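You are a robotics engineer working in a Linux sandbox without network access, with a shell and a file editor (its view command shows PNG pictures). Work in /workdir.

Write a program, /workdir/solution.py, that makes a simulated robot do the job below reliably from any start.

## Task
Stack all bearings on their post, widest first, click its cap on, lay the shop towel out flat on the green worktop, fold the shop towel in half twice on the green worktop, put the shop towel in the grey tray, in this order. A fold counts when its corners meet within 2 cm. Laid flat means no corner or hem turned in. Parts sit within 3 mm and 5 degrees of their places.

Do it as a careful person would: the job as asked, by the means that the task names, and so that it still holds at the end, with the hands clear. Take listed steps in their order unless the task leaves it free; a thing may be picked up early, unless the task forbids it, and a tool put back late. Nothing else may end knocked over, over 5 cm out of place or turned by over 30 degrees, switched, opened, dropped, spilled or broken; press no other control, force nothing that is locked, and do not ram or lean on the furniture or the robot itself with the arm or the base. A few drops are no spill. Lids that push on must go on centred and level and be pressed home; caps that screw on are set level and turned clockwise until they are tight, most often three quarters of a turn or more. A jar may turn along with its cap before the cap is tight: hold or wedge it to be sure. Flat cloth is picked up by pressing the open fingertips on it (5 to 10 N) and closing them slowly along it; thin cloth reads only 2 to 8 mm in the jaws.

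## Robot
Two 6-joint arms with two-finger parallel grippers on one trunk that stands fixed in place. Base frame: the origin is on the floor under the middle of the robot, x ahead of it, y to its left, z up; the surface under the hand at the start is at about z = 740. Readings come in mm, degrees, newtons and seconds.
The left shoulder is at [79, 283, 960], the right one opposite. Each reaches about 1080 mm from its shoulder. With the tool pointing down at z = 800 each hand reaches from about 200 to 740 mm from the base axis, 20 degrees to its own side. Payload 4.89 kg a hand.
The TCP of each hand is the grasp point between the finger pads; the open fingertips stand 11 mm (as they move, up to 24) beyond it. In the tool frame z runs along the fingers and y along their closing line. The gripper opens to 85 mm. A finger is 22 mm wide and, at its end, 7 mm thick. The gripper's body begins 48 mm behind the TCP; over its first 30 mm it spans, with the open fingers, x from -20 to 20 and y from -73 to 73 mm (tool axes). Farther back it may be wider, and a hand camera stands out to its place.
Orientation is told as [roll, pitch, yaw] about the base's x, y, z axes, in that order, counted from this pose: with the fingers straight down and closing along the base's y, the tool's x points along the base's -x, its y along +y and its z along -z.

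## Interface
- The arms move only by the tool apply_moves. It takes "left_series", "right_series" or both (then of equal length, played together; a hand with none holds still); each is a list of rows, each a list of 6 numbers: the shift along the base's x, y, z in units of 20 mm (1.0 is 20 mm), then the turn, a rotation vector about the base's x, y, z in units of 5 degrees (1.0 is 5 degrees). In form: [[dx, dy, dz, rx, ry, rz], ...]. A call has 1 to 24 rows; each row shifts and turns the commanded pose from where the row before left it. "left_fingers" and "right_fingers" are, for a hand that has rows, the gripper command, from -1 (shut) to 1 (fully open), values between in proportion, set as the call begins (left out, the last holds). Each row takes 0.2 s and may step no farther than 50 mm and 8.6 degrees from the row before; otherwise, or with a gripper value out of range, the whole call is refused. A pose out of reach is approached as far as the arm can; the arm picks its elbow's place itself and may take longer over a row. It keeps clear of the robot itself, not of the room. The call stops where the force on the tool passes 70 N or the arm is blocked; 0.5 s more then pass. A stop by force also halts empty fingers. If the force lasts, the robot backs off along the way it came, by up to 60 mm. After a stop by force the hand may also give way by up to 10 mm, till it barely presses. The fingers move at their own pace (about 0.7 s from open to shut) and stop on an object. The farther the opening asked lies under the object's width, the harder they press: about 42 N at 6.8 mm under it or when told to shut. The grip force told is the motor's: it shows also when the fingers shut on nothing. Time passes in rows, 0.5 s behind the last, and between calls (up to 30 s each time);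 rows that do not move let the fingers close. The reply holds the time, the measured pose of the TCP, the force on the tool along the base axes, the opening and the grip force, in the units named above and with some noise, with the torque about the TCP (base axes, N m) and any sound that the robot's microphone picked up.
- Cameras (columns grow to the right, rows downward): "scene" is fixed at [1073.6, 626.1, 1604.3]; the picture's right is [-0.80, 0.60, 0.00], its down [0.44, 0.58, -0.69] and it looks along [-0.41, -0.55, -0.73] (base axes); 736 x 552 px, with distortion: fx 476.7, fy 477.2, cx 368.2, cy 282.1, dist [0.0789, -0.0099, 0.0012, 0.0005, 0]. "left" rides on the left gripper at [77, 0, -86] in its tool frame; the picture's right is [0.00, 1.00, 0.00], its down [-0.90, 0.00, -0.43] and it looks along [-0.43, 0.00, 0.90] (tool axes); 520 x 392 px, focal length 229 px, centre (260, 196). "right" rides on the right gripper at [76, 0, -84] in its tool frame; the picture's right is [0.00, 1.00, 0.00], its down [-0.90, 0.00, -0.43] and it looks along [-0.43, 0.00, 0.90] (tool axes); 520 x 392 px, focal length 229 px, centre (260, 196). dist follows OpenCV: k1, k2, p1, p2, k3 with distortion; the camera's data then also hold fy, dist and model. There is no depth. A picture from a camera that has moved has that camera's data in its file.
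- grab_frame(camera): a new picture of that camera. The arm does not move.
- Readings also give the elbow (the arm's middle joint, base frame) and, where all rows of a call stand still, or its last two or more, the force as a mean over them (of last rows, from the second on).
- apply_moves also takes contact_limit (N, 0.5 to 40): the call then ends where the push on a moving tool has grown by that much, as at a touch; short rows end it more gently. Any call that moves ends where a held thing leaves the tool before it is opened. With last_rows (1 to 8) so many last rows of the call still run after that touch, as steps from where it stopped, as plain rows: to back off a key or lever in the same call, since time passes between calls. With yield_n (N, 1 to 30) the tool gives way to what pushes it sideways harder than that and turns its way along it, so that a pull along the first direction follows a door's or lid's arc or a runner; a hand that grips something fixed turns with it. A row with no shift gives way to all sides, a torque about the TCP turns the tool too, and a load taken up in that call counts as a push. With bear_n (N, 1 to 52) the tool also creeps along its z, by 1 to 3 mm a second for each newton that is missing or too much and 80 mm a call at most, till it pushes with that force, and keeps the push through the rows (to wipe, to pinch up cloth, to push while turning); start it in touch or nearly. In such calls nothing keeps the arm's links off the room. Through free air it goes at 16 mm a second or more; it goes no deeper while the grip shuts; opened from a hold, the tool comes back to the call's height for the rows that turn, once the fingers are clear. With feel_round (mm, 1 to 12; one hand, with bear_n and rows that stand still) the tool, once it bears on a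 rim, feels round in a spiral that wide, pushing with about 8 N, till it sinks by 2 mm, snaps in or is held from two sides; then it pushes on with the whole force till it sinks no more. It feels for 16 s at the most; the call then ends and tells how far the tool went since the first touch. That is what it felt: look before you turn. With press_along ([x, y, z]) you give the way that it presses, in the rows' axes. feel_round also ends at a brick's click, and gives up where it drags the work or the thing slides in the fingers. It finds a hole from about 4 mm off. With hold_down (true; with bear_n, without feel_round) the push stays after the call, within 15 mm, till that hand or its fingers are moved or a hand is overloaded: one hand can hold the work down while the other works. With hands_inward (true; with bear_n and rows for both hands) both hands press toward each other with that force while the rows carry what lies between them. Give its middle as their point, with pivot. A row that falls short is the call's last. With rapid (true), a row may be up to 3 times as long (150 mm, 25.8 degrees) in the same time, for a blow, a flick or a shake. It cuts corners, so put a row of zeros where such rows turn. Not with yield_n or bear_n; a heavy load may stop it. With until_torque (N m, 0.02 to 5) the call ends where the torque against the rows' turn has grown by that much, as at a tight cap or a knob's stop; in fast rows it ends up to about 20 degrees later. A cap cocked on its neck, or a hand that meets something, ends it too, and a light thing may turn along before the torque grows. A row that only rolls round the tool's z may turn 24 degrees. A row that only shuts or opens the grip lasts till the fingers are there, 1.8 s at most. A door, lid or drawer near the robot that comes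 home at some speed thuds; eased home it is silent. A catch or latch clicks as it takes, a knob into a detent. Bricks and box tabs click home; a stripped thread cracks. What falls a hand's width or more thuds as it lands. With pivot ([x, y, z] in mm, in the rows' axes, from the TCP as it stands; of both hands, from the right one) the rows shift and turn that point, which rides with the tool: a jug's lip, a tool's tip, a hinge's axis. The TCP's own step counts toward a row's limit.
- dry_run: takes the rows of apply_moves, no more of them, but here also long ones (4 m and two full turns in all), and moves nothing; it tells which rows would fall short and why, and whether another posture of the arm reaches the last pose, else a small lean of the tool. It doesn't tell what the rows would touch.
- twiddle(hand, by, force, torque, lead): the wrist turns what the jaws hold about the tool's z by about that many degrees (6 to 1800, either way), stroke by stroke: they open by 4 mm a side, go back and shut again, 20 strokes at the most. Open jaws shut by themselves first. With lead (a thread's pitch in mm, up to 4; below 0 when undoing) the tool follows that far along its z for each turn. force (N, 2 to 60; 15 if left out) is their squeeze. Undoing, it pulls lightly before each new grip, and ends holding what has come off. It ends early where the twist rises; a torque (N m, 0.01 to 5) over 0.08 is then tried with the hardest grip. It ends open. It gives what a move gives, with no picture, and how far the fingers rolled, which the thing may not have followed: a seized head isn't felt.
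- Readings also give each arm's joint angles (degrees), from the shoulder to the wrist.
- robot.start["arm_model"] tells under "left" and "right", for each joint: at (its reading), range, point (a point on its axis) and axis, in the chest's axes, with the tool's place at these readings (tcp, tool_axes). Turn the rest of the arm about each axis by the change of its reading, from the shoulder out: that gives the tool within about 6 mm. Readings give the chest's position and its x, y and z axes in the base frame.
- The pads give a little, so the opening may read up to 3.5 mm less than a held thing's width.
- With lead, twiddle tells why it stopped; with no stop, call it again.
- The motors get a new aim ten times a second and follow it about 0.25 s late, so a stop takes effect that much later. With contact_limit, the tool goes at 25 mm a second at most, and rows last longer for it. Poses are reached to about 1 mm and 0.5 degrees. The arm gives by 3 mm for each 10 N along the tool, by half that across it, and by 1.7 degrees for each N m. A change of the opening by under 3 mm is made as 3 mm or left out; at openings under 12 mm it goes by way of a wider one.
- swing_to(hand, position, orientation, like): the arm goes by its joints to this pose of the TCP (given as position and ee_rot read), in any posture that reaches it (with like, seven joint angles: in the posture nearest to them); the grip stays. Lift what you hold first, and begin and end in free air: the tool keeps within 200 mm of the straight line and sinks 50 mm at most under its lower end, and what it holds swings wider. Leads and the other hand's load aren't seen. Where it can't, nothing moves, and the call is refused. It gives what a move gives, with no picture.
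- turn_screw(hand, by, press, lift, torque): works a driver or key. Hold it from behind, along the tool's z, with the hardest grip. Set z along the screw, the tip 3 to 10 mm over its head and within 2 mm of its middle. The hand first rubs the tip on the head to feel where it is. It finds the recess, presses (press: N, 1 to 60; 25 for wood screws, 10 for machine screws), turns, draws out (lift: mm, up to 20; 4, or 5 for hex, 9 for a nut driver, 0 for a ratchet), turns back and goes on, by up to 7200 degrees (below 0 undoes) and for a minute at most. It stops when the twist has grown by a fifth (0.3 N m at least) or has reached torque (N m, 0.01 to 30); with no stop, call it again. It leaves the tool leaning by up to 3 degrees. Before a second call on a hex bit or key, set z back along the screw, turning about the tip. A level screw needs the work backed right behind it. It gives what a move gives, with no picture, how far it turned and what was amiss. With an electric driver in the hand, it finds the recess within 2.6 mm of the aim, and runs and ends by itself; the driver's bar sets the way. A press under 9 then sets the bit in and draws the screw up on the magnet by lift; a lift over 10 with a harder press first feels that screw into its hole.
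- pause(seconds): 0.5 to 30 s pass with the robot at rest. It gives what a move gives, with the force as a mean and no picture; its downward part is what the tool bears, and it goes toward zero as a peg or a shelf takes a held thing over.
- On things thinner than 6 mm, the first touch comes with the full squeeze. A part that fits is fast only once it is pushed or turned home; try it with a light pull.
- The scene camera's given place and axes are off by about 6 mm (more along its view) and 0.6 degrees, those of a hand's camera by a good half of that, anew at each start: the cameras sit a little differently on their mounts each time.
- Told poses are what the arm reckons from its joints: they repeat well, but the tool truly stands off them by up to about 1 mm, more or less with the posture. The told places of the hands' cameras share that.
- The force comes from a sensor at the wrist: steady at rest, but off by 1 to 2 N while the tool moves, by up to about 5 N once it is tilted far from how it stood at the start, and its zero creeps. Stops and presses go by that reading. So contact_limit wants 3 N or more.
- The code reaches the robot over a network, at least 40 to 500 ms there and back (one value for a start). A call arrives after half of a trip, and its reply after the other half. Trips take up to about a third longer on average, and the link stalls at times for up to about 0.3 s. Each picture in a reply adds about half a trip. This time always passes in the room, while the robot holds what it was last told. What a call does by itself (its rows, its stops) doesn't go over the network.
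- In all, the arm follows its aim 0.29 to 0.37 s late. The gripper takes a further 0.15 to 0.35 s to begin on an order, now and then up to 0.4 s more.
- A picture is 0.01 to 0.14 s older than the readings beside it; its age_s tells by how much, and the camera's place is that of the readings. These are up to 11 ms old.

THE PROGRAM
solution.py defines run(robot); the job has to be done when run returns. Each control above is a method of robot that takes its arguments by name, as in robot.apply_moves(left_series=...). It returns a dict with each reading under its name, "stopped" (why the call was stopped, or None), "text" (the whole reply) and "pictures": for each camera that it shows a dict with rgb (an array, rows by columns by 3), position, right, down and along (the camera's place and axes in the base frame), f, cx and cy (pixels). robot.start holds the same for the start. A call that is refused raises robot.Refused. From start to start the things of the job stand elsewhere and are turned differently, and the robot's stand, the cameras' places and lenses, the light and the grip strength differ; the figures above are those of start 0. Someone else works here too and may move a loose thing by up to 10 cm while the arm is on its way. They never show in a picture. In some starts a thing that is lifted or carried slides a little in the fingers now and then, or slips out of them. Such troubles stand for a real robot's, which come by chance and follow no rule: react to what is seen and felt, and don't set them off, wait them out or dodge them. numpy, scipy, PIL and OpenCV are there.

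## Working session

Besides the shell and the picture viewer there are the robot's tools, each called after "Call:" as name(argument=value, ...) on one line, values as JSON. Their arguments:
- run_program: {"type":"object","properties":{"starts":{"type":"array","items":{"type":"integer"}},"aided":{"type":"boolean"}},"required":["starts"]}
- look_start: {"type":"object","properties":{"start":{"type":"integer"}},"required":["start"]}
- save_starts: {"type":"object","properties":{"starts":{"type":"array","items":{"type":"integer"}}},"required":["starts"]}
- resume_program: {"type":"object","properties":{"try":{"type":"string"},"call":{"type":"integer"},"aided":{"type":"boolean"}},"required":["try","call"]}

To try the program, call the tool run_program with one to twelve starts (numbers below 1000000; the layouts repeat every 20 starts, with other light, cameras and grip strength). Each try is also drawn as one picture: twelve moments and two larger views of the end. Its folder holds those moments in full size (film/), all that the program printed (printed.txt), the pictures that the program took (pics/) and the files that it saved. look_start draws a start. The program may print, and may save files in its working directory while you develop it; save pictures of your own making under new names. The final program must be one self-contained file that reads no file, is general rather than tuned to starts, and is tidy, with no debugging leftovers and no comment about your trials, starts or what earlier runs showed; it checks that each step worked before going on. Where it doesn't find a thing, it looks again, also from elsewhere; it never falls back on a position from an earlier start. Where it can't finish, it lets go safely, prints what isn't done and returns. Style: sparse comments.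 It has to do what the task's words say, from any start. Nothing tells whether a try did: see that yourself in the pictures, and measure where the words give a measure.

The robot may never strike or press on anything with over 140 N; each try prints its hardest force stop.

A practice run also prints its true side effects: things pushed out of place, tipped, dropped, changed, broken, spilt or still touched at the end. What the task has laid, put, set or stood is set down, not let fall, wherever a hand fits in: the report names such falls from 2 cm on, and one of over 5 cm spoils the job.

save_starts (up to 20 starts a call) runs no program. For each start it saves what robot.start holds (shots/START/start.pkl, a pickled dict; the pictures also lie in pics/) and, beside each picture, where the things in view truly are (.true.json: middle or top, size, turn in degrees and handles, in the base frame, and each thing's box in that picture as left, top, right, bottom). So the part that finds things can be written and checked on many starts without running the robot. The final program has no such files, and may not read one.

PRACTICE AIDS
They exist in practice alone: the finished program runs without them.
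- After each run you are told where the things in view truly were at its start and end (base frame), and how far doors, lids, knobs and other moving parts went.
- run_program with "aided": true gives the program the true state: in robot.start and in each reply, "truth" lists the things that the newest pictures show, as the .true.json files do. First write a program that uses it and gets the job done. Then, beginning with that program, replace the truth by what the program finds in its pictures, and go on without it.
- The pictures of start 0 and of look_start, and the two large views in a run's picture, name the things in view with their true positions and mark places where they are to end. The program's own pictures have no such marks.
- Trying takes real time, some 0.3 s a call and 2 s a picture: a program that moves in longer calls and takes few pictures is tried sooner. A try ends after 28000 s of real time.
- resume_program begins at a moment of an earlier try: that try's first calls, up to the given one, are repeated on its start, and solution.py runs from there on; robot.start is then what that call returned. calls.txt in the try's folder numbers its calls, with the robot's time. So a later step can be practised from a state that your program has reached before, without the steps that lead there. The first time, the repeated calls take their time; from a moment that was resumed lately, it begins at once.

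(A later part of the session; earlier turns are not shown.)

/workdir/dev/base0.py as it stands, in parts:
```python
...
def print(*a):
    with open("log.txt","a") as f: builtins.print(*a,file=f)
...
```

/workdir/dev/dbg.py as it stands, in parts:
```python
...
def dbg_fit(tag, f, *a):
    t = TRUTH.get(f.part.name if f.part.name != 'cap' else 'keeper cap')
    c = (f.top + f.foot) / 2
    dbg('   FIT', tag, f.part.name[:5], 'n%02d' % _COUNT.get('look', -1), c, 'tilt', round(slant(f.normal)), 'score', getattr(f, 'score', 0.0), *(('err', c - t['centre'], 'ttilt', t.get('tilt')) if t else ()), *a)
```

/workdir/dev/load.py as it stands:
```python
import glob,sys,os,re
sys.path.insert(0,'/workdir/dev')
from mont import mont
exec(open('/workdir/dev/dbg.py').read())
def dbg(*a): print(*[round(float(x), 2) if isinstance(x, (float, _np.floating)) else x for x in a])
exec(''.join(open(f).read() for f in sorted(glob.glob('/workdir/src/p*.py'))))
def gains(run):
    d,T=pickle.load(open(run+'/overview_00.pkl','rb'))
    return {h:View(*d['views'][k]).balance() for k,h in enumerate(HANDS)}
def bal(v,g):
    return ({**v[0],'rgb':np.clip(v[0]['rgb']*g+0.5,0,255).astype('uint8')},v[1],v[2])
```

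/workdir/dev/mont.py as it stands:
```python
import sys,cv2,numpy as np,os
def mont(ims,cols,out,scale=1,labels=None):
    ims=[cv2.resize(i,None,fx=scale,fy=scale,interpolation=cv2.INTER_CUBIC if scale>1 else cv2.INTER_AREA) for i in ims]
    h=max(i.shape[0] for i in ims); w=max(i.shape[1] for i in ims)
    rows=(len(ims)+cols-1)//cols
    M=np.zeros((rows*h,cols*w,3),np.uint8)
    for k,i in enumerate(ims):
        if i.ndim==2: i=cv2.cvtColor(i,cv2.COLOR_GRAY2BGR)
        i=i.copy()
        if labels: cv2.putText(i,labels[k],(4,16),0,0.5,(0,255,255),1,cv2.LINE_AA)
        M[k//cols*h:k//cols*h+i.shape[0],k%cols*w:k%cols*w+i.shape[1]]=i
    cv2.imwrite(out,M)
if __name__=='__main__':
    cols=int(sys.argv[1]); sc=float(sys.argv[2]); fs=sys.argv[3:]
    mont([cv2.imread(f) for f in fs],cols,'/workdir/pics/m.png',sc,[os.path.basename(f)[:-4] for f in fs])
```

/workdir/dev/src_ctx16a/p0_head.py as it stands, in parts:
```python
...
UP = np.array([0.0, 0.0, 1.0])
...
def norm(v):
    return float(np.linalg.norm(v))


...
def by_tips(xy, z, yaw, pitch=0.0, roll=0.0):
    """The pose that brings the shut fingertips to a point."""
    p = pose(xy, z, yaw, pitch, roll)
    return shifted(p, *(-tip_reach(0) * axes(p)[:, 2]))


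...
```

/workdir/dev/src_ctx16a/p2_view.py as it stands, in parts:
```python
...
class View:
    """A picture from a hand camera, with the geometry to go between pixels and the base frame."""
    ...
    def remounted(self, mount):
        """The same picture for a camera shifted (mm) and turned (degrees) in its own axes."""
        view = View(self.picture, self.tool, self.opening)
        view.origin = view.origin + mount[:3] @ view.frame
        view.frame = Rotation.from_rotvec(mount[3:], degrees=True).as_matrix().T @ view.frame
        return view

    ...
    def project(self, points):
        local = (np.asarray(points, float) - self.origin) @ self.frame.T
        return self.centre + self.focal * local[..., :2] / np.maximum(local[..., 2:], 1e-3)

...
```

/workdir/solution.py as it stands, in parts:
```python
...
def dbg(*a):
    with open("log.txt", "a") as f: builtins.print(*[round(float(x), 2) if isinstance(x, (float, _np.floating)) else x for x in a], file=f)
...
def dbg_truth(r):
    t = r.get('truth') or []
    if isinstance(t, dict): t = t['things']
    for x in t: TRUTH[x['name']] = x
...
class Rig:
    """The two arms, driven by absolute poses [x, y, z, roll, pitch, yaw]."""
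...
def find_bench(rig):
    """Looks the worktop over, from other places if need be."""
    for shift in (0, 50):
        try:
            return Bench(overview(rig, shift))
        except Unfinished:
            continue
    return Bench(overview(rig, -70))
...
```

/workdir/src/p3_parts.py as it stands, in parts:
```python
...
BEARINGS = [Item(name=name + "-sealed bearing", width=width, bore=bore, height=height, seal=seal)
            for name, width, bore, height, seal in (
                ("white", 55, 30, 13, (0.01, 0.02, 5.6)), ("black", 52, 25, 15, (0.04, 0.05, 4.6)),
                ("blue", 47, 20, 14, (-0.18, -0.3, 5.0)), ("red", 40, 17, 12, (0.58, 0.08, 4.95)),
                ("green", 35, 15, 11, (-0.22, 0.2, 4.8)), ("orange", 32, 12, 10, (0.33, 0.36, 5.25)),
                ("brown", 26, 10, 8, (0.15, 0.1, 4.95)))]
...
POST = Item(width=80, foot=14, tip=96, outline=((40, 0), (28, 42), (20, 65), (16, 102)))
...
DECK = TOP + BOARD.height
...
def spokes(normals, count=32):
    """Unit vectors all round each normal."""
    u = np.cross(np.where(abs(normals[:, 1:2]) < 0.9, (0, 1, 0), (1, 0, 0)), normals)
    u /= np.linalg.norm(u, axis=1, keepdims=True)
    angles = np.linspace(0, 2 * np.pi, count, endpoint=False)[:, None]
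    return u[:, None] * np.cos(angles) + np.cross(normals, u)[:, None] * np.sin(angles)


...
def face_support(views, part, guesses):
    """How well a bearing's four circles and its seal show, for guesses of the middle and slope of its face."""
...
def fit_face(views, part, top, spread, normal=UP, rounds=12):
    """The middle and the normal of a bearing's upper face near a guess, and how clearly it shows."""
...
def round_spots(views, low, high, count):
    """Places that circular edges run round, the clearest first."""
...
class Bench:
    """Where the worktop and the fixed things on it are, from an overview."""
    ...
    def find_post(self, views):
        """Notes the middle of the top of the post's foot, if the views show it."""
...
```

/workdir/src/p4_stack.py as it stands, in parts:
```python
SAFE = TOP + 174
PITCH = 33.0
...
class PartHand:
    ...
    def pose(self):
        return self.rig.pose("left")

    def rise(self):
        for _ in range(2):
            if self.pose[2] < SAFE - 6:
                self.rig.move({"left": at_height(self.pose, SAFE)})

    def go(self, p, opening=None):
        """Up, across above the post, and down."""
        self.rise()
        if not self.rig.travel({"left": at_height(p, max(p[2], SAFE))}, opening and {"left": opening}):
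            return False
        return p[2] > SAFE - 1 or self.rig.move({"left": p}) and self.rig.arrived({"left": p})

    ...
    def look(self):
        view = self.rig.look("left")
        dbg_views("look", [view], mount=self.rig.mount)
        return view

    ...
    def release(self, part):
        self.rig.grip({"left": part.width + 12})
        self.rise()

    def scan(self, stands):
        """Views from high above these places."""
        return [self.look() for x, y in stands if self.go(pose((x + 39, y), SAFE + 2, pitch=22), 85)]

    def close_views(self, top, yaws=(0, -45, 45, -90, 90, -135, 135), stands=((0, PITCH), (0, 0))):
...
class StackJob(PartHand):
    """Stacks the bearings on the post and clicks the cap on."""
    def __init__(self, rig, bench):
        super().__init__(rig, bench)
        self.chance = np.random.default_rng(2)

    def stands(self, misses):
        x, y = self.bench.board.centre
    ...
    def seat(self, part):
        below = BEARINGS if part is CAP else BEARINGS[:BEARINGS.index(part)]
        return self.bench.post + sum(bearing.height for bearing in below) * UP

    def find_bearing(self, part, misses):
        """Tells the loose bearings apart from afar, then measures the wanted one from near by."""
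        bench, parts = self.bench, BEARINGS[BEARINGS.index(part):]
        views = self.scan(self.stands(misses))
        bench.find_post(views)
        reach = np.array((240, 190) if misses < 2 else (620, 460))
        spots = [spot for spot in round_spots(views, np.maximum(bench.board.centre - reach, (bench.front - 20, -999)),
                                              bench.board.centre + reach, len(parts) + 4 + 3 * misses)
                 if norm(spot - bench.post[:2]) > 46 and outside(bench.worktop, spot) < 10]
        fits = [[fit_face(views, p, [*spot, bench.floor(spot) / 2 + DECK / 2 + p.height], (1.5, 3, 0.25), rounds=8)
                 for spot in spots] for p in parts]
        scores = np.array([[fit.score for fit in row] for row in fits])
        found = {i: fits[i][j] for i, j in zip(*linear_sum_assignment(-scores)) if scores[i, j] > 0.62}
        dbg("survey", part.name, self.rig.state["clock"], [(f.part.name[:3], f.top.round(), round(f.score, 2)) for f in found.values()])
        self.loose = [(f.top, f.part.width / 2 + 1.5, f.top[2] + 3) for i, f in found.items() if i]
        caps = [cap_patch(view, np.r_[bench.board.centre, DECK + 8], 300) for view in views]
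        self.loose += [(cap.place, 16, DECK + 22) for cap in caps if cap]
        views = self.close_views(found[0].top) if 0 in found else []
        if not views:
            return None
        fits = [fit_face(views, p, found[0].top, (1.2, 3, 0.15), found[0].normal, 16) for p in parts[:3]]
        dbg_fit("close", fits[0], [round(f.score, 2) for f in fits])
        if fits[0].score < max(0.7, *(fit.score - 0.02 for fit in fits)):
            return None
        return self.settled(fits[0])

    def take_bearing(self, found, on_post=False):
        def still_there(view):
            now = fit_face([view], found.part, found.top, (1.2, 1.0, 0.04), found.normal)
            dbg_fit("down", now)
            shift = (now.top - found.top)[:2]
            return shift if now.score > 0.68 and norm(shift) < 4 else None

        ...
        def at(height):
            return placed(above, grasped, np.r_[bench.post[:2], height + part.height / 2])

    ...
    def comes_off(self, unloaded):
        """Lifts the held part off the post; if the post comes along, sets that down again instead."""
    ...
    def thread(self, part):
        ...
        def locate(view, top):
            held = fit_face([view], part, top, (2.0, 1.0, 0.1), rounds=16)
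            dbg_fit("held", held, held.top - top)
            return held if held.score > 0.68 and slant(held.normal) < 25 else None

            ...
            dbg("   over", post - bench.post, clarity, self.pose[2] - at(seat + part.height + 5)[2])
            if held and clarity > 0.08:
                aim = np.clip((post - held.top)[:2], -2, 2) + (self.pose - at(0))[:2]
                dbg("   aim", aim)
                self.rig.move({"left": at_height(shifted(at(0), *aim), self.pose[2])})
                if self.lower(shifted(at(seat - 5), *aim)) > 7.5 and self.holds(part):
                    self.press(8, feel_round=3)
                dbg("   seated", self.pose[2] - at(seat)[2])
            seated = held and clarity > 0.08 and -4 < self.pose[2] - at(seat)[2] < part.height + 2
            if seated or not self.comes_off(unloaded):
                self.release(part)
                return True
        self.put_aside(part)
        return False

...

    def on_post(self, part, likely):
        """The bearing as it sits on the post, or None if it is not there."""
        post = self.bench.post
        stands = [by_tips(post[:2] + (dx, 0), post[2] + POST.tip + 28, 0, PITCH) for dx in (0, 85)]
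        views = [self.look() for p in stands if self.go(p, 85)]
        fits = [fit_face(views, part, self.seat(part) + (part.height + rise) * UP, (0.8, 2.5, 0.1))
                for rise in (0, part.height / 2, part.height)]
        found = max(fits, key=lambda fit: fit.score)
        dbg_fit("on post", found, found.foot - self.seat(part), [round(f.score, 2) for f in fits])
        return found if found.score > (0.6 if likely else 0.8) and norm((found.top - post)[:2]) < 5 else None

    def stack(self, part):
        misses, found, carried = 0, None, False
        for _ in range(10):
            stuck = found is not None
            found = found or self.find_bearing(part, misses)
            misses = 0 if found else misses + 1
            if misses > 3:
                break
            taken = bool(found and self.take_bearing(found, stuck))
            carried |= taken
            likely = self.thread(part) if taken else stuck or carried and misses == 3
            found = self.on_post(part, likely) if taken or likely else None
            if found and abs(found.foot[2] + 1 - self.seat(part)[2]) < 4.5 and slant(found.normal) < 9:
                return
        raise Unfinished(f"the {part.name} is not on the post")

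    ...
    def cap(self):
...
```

```bash
cd /workdir; grep -n -A22 "FIT held blue- n27" runs/041_start110/log.txt | cut -c1-200; cat > dev/t_onpost.py <<'E'
exec(open('/workdir/dev/load.py').read())
run='runs/041_start118'
part=BEARINGS[0]
ims=[]
for pair in ((8,9),(13,14),(18,19)):
    vs=[]
    for n in pair:
        d,T=pickle.load(open(f'{run}/look_{n:02d}.pkl','rb'))
        v=View(*d['views'][0]).remounted(d['mount']['left']); vs.append(v)
        c=np.array(T[part.name]['centre'])+(0,0,6.5)
        p=v.project(c).astype(int)
        im=cv2.resize(v.rgb,None,fx=3,fy=3,interpolation=cv2.INTER_CUBIC)
        for r in (27.5,15):
            for q in v.project(c+r*spokes(UP[None],24)[0]): cv2.circle(im,tuple(((q+0.5)*3-0.5).round().astype(int)),1,(255,0,0),-1)
        im=np.pad(im,((240,240),(240,240),(0,0)))[p[1]*3+60:p[1]*3+420,p[0]*3+60:p[0]*3+420]
        ims.append(im)
    print(c,[ (dz,round(float(face_support(vs,part,np.array([[*c[:2],c[2]+dz,0,0]]))[0]),2)) for dz in (-2,-1,0,1,2,4,6,8)])
    print([ (dz,round(f.score,2),f.top-c) for dz in (0,6,13) for f in [fit_face(vs,part,c+dz*UP,(0.8,2.5,0.1))]], T['post'] if 'post' in T else [ (k,T[k]['centre']) for k in T if 'post' in k or 'stand' in k])
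cv2.imwrite('pics/m.png',np.vstack([np.hstack(ims[0::2]),np.hstack(ims[1::2])])[...,::-1])
E
python dev/t_onpost.py; grep -n "   post" runs/041_start118/log.txt | head
```

```text
105:   FIT held blue- n27 [473.7 139.7 817. ] tilt 1 score 1.04 err [-0.3 -0.3  1. ] ttilt 1 [ 0.9 -0.  -0.2]
106-   over [1.4 0.  0. ] 0.17 0.15
107-   aim [0.9 0.4]
108-      mv 152.7 1   |l [478.1 139.8 833.8   0.   33.1   0.1] F[ 0.4 -0.6  1.4] o46.7/36 
109-      mv 154.2 10  {'contact_limit': 5} |l [478.2 140.1 829.7   0.   33.    0.1] F[ 0.  -1.1  0.8] o46.7/36 stopped in row 4 (left hand): the force on the tool changed by as much as was asked; the
110-      mv 169.9 6  {'bear_n': 8, 'press_along': [0.0, 0.0, -1.0], 'feel_round': 3} |l [470.8 146.2 815.1  -0.1  32.9   0.1] F[-0.8 -2.4  6.5] o46.1/34 
111-   seated 0.25
112-      mv 171.8 1 {'l': 59}  |l [470.9 146.2 815.1  -0.1  32.9   0.1] F[-0.3 -1.5  1.4] o59.7/0 
113-      mv 173.3 3   |l [471.3 149.1 912.1   0.3  32.5  -0.1] F[ 0.1 -1.6  0.4] o59.7/0 
114-      mv 175.0 1 {'l': 85}  |l [486.  139.1 913.4   0.2  33.3   0.3] F[-0.7 -0.7  1.2] o85.3/0 
115-      mv 176.0 1   |l [486.5 140.2 907.3  -0.1  32.9   0.1] F[ 0.  -1.2  2.2] o85.3/0 
116-      mv 177.5 1   |l [486.6 140.1 914.1  -0.1  32.9   0.1] F[ 0.1 -1.3  1.5] o85.3/0 
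117-      mv 178.8 2 {'l': 85}  |l [570.8 139.5 913.7   0.2  33.2  -0.2] F[ 0.2 -0.7  1.8] o85.3/0 
118-      mv 179.8 1   |l [570.7 139.8 907.5  -0.1  32.8   0.1] F[ 0.4 -0.9  1.8] o85.3/0 
119-   FIT on post blue- n29 [472.1 145.7 808.1] tilt 6 score 0.63 err [ 5.1 -0.3 10.1] ttilt 0 [-0.1  6.2 10.1] [0.6, 0.59, 0.63]
120-      mv 181.5 1   |l [570.4 139.8 914.1  -0.1  32.7   0.1] F[-0.4 -1.1  0.8] o85.3/0 
121-      mv 182.6 1 {'l': 85}  |l [526.  180.7 915.7  -0.3  22.3  -0.1] F[-0.2 -1.5  0.7] o85.3/0 
122-      mv 185.2 2 {'l': 85}  |l [656.9 179.8 917.2   0.2  21.9  -0.2] F[ 0.4 -1.1  0.4] o85.3/0 
123-      mv 187.0 2 {'l': 85}  |l [795.9 180.8 915.4  -0.2  21.9   0.1] F[ 0.  -0.2  0.8] o85.3/0 
124-   post [467.3 145.8 763. ] 0.2
125-survey blue-sealed bearing 187.0 [('red', array([676., 111., 760.]), 1.03), ('gre', array([500., 223., 760.]), 0.98), ('ora', array([567., 211., 759.]), 0.92), ('bro', array([622., 196., 756.]), 0
126-      mv 191.7 4 {'l': 85}  |l [552.1 139.6 915.    0.1  22.2   0.3] F[-0.1 -1.1  1. ] o85.3/0 
127-      mv 193.4 2 {'l': 85}  |l [680.8 140.1 916.5   0.1  22.3  -0.3] F[-1.1 -0.2  1.4] o85.3/0 
[322.  141.  775.5] [(-2, 0.63), (-1, 0.64), (0, 0.65), (1, 0.65), (2, 0.65), (4, 0.65), (6, 0.66), (8, 0.66)]
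[(0, 0.66, array([ 0.3, -0.7,  4.6])), (6, 0.67, array([ 0.4, -0.6,  5.9])), (13, 0.66, array([-0.3, -0.6, 12.1]))] [('bearing post', [322.0, 141.0, 804.0])]
[317.  139.  775.5] [(-2, 0.71), (-1, 0.71), (0, 0.73), (1, 0.74), (2, 0.74), (4, 0.73), (6, 0.72), (8, 0.72)]
[(0, 0.75, array([-0.1, -0.1,  1.5])), (6, 0.74, array([-0. , -0.1,  2.5])), (13, 0.71, array([-0.2,  0.1,  8.7]))] [('bearing post', [317.0, 139.0, 804.0])]
[316.  139.  775.5] [(-2, 0.68), (-1, 0.69), (0, 0.7), (1, 0.7), (2, 0.7), (4, 0.69), (6, 0.69), (8, 0.69)]
[(0, 0.71, array([ 0.1, -0.4,  1.2])), (6, 0.7, array([ 0.1, -0.4,  4.8])), (13, 0.69, array([-0.7,  0.5, 11.9]))] [('bearing post', [316.0, 139.0, 804.0])]
5:   post [322.1 140.2 763. ] 0.2
9:   post [322.8 139.7 763. ] 0.2
25:   post [323.1 139.7 763. ] 0.19
54:   post [321.3 140.2 763. ] 0.19
84:   post [315.7 138.5 763. ] 0.19
107:   post [315.7 138.6 763. ] 0.19
123:   post [315.6 138.6 763. ] 0.18
146:   post [310.5 138.2 763. ] 0.18
163:   post [310.9 138.7 763. ] 0.18
186:   post [310.3 138.3 763. ] 0.17
```

View /workdir/pics/m.png

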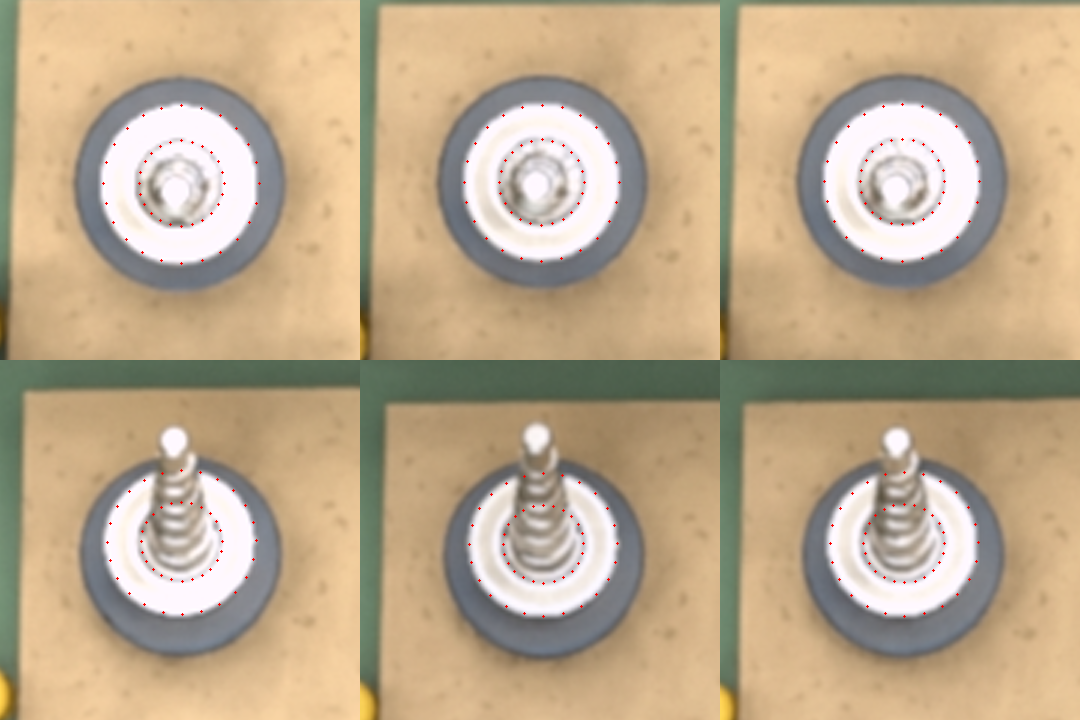

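```bash
cd /workdir; python - <<'E'
p='src/p4_stack.py'; s=open(p).read()
s=s.replace("""        self.chance = np.random.default_rng(2)
""","""        self.chance = np.random.default_rng(2)
        self.felt_home = None
""")
s=s.replace("""            seated = held and clarity > 0.08 and -4 < self.pose[2] - at(seat)[2] < part.height + 2
            if seated or not self.comes_off(unloaded):
                self.release(part)
""","""            height = self.pose[2] - at(seat)[2] if held and clarity > 0.08 else np.inf
            if -4 < height < part.height + 2 or not self.comes_off(unloaded):
                self.felt_home = part if abs(height) < 4 else None
                self.release(part)
""")
old=s[s.index("    def on_post(self"):s.index("    def stack(self")]
new='''    def on_post(self, part, likely):
        """The bearing as it sits on the post, or None; where the pictures leave its height open, what was felt decides."""
        bench = self.bench
        stands = [by_tips(bench.post[:2] + (dx, 0), bench.post[2] + POST.tip + 28, 0, PITCH) for dx in (0, 85)]
        views = [self.look() for p in stands if self.go(p, 85)]
        bench.find_post(views)
        top = self.seat(part) + part.height * UP
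        home = fit_face(views, part, top, (0.8, 0.5, 0.02))
        fits = [fit_face(views, part, top + share * part.height * UP, (0.8, 2.5, 0.1)) for share in (0, 0.5, 1)]
        found = max(fits, key=lambda fit: fit.score)
        if self.felt_home is part and home.score > found.score - 0.06:
            found = home
        dbg_fit("on post", found, found.foot - self.seat(part), [round(f.score, 2) for f in [home, *fits]])
        return found if found.score > (0.6 if likely else 0.8) and norm((found.top - bench.post)[:2]) < 5 else None

'''
s=s.replace(old,new)
s=s.replace("return shift if now.score > 0.68 and norm(shift) < 4 else None","return shift if now.score > 0.68 and norm(shift) < 6.5 else None")
open(p,'w').write(s)
E
cat > dev/t_onpost2.py <<'E'
exec(open('/workdir/dev/load.py').read())
import io,contextlib
for run in sorted(glob.glob('runs/041_*')):
    L=open(run+'/log.txt').read()
    d,T=pickle.load(open(run+'/overview_00.pkl','rb'))
    with contextlib.redirect_stdout(io.StringIO()):
        hs=[('left','right')[k%2] for k in range(len(d['views']))]
        bench=Bench([View(*v).remounted(d['mount'][h]) for v,h in zip(d['views'],hs)])
    out=[]
    for name,n in re.findall(r'FIT on post (\w+)\S* +n(\d+)',L):
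        part=[b for b in BEARINGS if b.name.startswith(name)][0]; n=int(n); vs=[]
        for k in (n-1,n):
            d,T=pickle.load(open(f'{run}/look_{k:02d}.pkl','rb')); vs.append(View(*d['views'][0]).remounted(d['mount']['left']))
        with contextlib.redirect_stdout(io.StringIO()): ok=bench.find_post(vs)
        e=bench.post[:2]-T['bearing post']['centre'][:2]
        top=bench.post+sum(b.height for b in BEARINGS[:BEARINGS.index(part)+1])*UP
        home=fit_face(vs,part,top,(0.8,0.5,0.02)); free=fit_face(vs,part,top,(0.8,2.5,0.1))
        out.append(f"{name[:3]} {'' if ok else 'NO'}{norm(e):.1f} {home.score:.2f}/{free.score:.2f} {home.top[2]-top[2]:+.1f}")
    print(run[-3:],' | '.join(out))
E
time python dev/t_onpost2.py
```

```text
106 whi 0.6 0.87/0.87 +0.1 | bla 0.4 1.14/1.14 +0.2 | blu 0.3 1.02/1.03 +0.1 | red 0.4 0.93/0.94 +0.0 | gre 0.4 1.04/1.04 +0.1 | ora 0.3 0.99/0.99 +0.1 | bro 0.5 0.95/0.95 +0.3
108 whi 0.5 0.90/0.91 +0.0 | bla 0.7 1.15/1.15 -0.1 | blu 0.4 1.01/1.02 -0.3 | red 0.6 0.99/0.99 -0.2 | gre 0.5 0.97/0.98 -0.7 | ora 0.7 0.98/0.99 -0.3 | bro 1.0 0.96/0.96 -0.2
109 whi 1.8 0.98/0.98 -0.3 | bla 0.9 1.27/1.27 -0.3 | blu 0.8 1.12/1.12 -0.2 | red 0.6 1.10/1.11 -0.3 | gre 0.8 1.13/1.14 -0.8 | ora 0.9 1.08/1.09 +0.2 | bro 1.4 1.08/1.09 -0.8
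110 whi 0.1 0.79/0.80 +0.5 | bla 0.2 1.01/1.01 +0.1 | blu 0.5 0.89/0.89 +0.1 | blu 0.6 0.92/0.92 +0.0 | red 0.7 0.88/0.88 -0.2 | gre 0.7 0.89/0.90 -0.2 | ora 0.6 0.87/0.87 -0.2 | bro 0.5 0.88/0.88 -0.3
111 whi 1.0 0.93/0.93 +0.3 | bla 1.0 1.15/1.15 +0.3 | blu 1.4 1.04/1.04 +0.0 | red 1.5 0.99/0.99 +0.2 | gre 0.9 1.04/1.04 -0.1 | ora 1.3 1.00/1.00 +0.0 | bro 1.7 1.00/1.01 -0.2
112 whi 1.4 0.85/0.86 +0.1 | bla 1.5 1.07/1.08 +0.3 | blu 1.3 0.99/0.99 +0.3 | red 1.3 0.93/0.93 +0.3 | gre 1.4 0.97/0.97 -0.0 | ora 1.5 0.93/0.93 +0.2 | bro 1.0 0.93/0.93 +0.1
113 whi 0.6 0.87/0.88 +0.2 | bla 0.4 1.13/1.13 +0.3 | blu 0.4 1.00/1.00 +0.1 | red 0.3 0.97/0.97 +0.0 | gre 0.3 0.99/0.99 -0.0 | ora 0.3 0.94/0.95 -0.3 | bro 0.3 0.95/0.95 -0.2
117 whi 0.5 0.96/0.97 +0.6 | bla 0.8 1.17/1.17 +0.4 | blu 1.0 1.06/1.07 +0.7 | red 0.9 1.02/1.03 +0.5 | gre 1.2 1.04/1.05 +0.2 | ora 0.2 1.03/1.03 +0.3 | bro 0.8 1.04/1.04 +0.5
118 whi 0.5 0.66/0.66 +0.2 | whi 0.7 0.74/0.75 +0.4 | whi 0.6 0.70/0.71 +0.1 | bla 0.5 0.91/0.91 +0.1 | blu 0.6 0.84/0.84 +0.1 | red 0.5 0.77/0.77 +0.2
119 whi 0.7 0.84/0.84 +0.1 | bla 0.6 1.10/1.11 -0.4 | blu 0.8 0.96/0.97 -0.3 | red 0.7 0.94/0.94 +0.0 | gre 0.5 0.98/0.99 -0.6 | ora 0.7 0.90/0.91 -0.8 | bro 0.8 0.91/0.92 -0.6
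122 whi 0.6 0.87/0.87 -0.2 | bla 0.5 1.14/1.14 +0.1 | blu 0.7 1.03/1.03 +0.1 | red 0.8 0.97/0.98 -0.4 | gre 0.7 1.00/1.02 -0.7 | ora 0.7 0.99/1.00 -0.2 | bro 0.7 0.97/0.99 -0.8
125 whi 0.7 0.87/0.88 +0.3 | bla 0.8 1.10/1.10 +0.2 | blu 0.7 0.98/0.98 +0.1 | red 0.8 0.94/0.94 +0.0 | gre 1.3 0.95/0.96 +0.0 | ora 1.3 0.93/0.93 -0.1 | bro 1.4 0.92/0.93 +0.2
real	0m33.443s
user	0m36.923s
sys	0m0.714s
```

```bash
cd /workdir; cat > dev/t_scores.py <<'E'
import re,glob,collections,numpy as np
D=collections.defaultdict(list)
for f in glob.glob('runs/0[234]*/log.txt'):
    for tag,name,score,err in re.findall(r'FIT (close|down|held|on post) (\w+)\S* +n\d+ \[.*?\] tilt \d+ score ([\d.]+) err \[(.*?)\]',open(f).read()):
        e=np.array(err.split(),float); D[name,tag,bool(np.linalg.norm(e[:2])<7)].append(float(score))
for name in 'white black blue red green orange brown'.split():
    print(name,' | '.join(f"{t}: n{len(D[name,t,True])} {np.sort(D[name,t,True])[:3]} absent {np.sort(D[name,t,False])[-2:]}" for t in ('close','down','held','on post')))
E
python dev/t_scores.py
```

```text
white close: n26 [0.82 0.83 0.84] absent [0.27] | down: n28 [0.74 0.81 0.82] absent [] | held: n54 [0.7  0.7  0.75] absent [] | on post: n27 [0.67 0.71 0.71] absent []
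black close: n25 [0.94 0.95 1.03] absent [0.28] | down: n25 [0.91 0.92 0.96] absent [] | held: n50 [0.95 0.99 1.02] absent [] | on post: n25 [0.86 0.95 0.98] absent []
blue close: n29 [0.91 0.96 0.98] absent [] | down: n29 [0.89 0.9  0.93] absent [] | held: n50 [0.9  0.92 0.94] absent [] | on post: n26 [0.63 0.84 0.88] absent []
red close: n25 [0.88 0.95 0.95] absent [0.16] | down: n25 [0.93 0.98 1.01] absent [] | held: n50 [0.93 0.96 0.96] absent [] | on post: n25 [0.77 0.83 0.85] absent []
green close: n37 [0.78 0.8  0.81] absent [] | down: n27 [0.87 0.94 0.98] absent [0.36] | held: n48 [0.88 0.96 0.99] absent [] | on post: n24 [0.86 0.88 0.89] absent []
orange close: n0 [] absent [] | down: n0 [] absent [] | held: n0 [] absent [] | on post: n0 [] absent []
brown close: n24 [0.96 1.01 1.01] absent [0.37] | down: n24 [1.04 1.09 1.09] absent [] | held: n48 [0.97 1.   1.01] absent [] | on post: n24 [0.81 0.84 0.87] absent []
```

```bash
cd /workdir; python - <<'E'
p='src/p4_stack.py'; s=open(p).read()
s=s.replace("if fits[0].score < max(0.7, *(fit.score - 0.02 for fit in fits)):","if fits[0].score < max(0.6, *(fit.score - 0.02 for fit in fits)):")
s=s.replace("return shift if now.score > 0.68 and","return shift if now.score > 0.56 and")
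s=s.replace("return held if held.score > 0.68 and","return held if held.score > 0.56 and")
s=s.replace("""        if self.felt_home is part and home.score > found.score - 0.06:
            found = home
""","""        least = 0.6 if likely else 0.8
        if self.felt_home is part and home.score > found.score - 0.06:
            found, least = home, 0.5
""")
s=s.replace("found.score > (0.6 if likely else 0.8) and","found.score > least and")
open(p,'w').write(s)
E
cat > dev/t_white.py <<'E'
exec(open('/workdir/dev/load.py').read())
run='runs/041_start119'
vs=[]
for k in range(3):
    d,T=pickle.load(open(f'{run}/look_{k:02d}.pkl','rb')); vs.append(View(*d['views'][0]).remounted(d['mount']['left']))
c=np.array(T[BEARINGS[0].name]['centre']); print(c,[k for k in T])
bc=np.array(T[[k for k in T if 'board' in k][0]]['centre'][:2])
sp=round_spots(vs,bc-(240,190),bc+(240,190),30); print(sp)
for s in sp:
    if norm(s-c[:2])<25: print(s,[round(fit_face(vs,p,[*s,DECK+p.height-4],(1.5,3,0.25),rounds=8).score,2) for p in BEARINGS])
print(fit_face(vs,BEARINGS[0],c+6*UP,(1.5,3,0.25),rounds=8))
cv2.imwrite('pics/m.png',np.hstack([v.rgb for v in vs])[...,::-1])
E
python dev/t_white.py
```

```text
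[770. 272. 754.] ['white-sealed bearing', 'black-sealed bearing', 'blue-sealed bearing', 'red-sealed bearing', 'green-sealed bearing', 'orange-sealed bearing', 'brown-sealed bearing', 'keeper cap', 'shop towel', 'green worktop', 'grey tray', 'bearing post', 'bearing board', 'new copper coil', 'blue t-shirt']
[[731. 143.]
 [654. 269.]
 [456. 270.]
 [597. 150.]
 [624.  69.]
 [673. 180.]
 [512. 136.]
 [773. 265.]
 [516. 299.]
 [551. 145.]
 [738. 101.]
 [749. 218.]
 [738. 181.]
 [776. 181.]
 [778. 104.]
 [783. 224.]
 [507. 268.]
 [385. 131.]
 [718. 183.]]
[773. 265.] [0.43, 0.51, 0.39, 0.36, 0.41, 0.37, 0.75]
namespace(part=namespace(name='white-sealed bearing', width=55, bore=30, height=13, seal=(0.01, 0.02, 5.6)), top=array([769.7, 269.8, 756.7]), foot=array([765.7, 266.6, 744.8]), normal=array([0.3, 0.2, 0.9]), score=0.409726652191739)
```

View /workdir/pics/m.png

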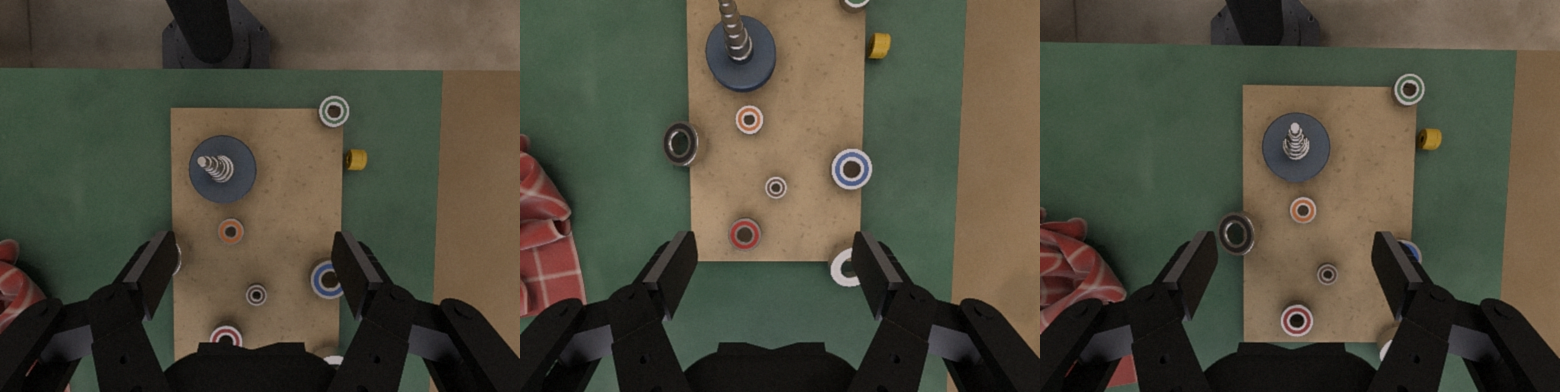

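```bash
cd /workdir; python - <<'E'
p='src/p4_stack.py'; s=open(p).read()
s=s.replace('''        """Views from high above these places."""
        return [self.look() for x, y in stands if self.go(pose((x + 39, y), SAFE + 2, pitch=22), 85)]
''','''        """Views from high above these places, or from as near to them as the arm gets."""
        views = []
        for x, y in stands:
            self.go(pose((min(x + 39, 830), y), SAFE + 2, pitch=np.interp(x, (740, 790), (22, 8))), 85)
            views.append(self.look())
        return views
''')
open(p,'w').write(s)
E
cat > dev/m65.py <<'E'


def run(robot):
    import traceback
    dbg(time.time()); dbg_truth(robot.start)
    rig = Rig(robot)
    try:
        job = StackJob(rig, find_bench(rig))
        for part in BEARINGS:
            job.stack(part)
        job.cap()
        job.rise()
        dbg('RIGID', rig.clock, time.time())
    except Exception as e:
        dbg('UNFINISHED', traceback.format_exc()); print('FAILED', e)
E
dev/build.sh dev/m65.py; python -m pyflakes solution.py 2>/dev/null | head
```

```text
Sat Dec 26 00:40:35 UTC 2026
```

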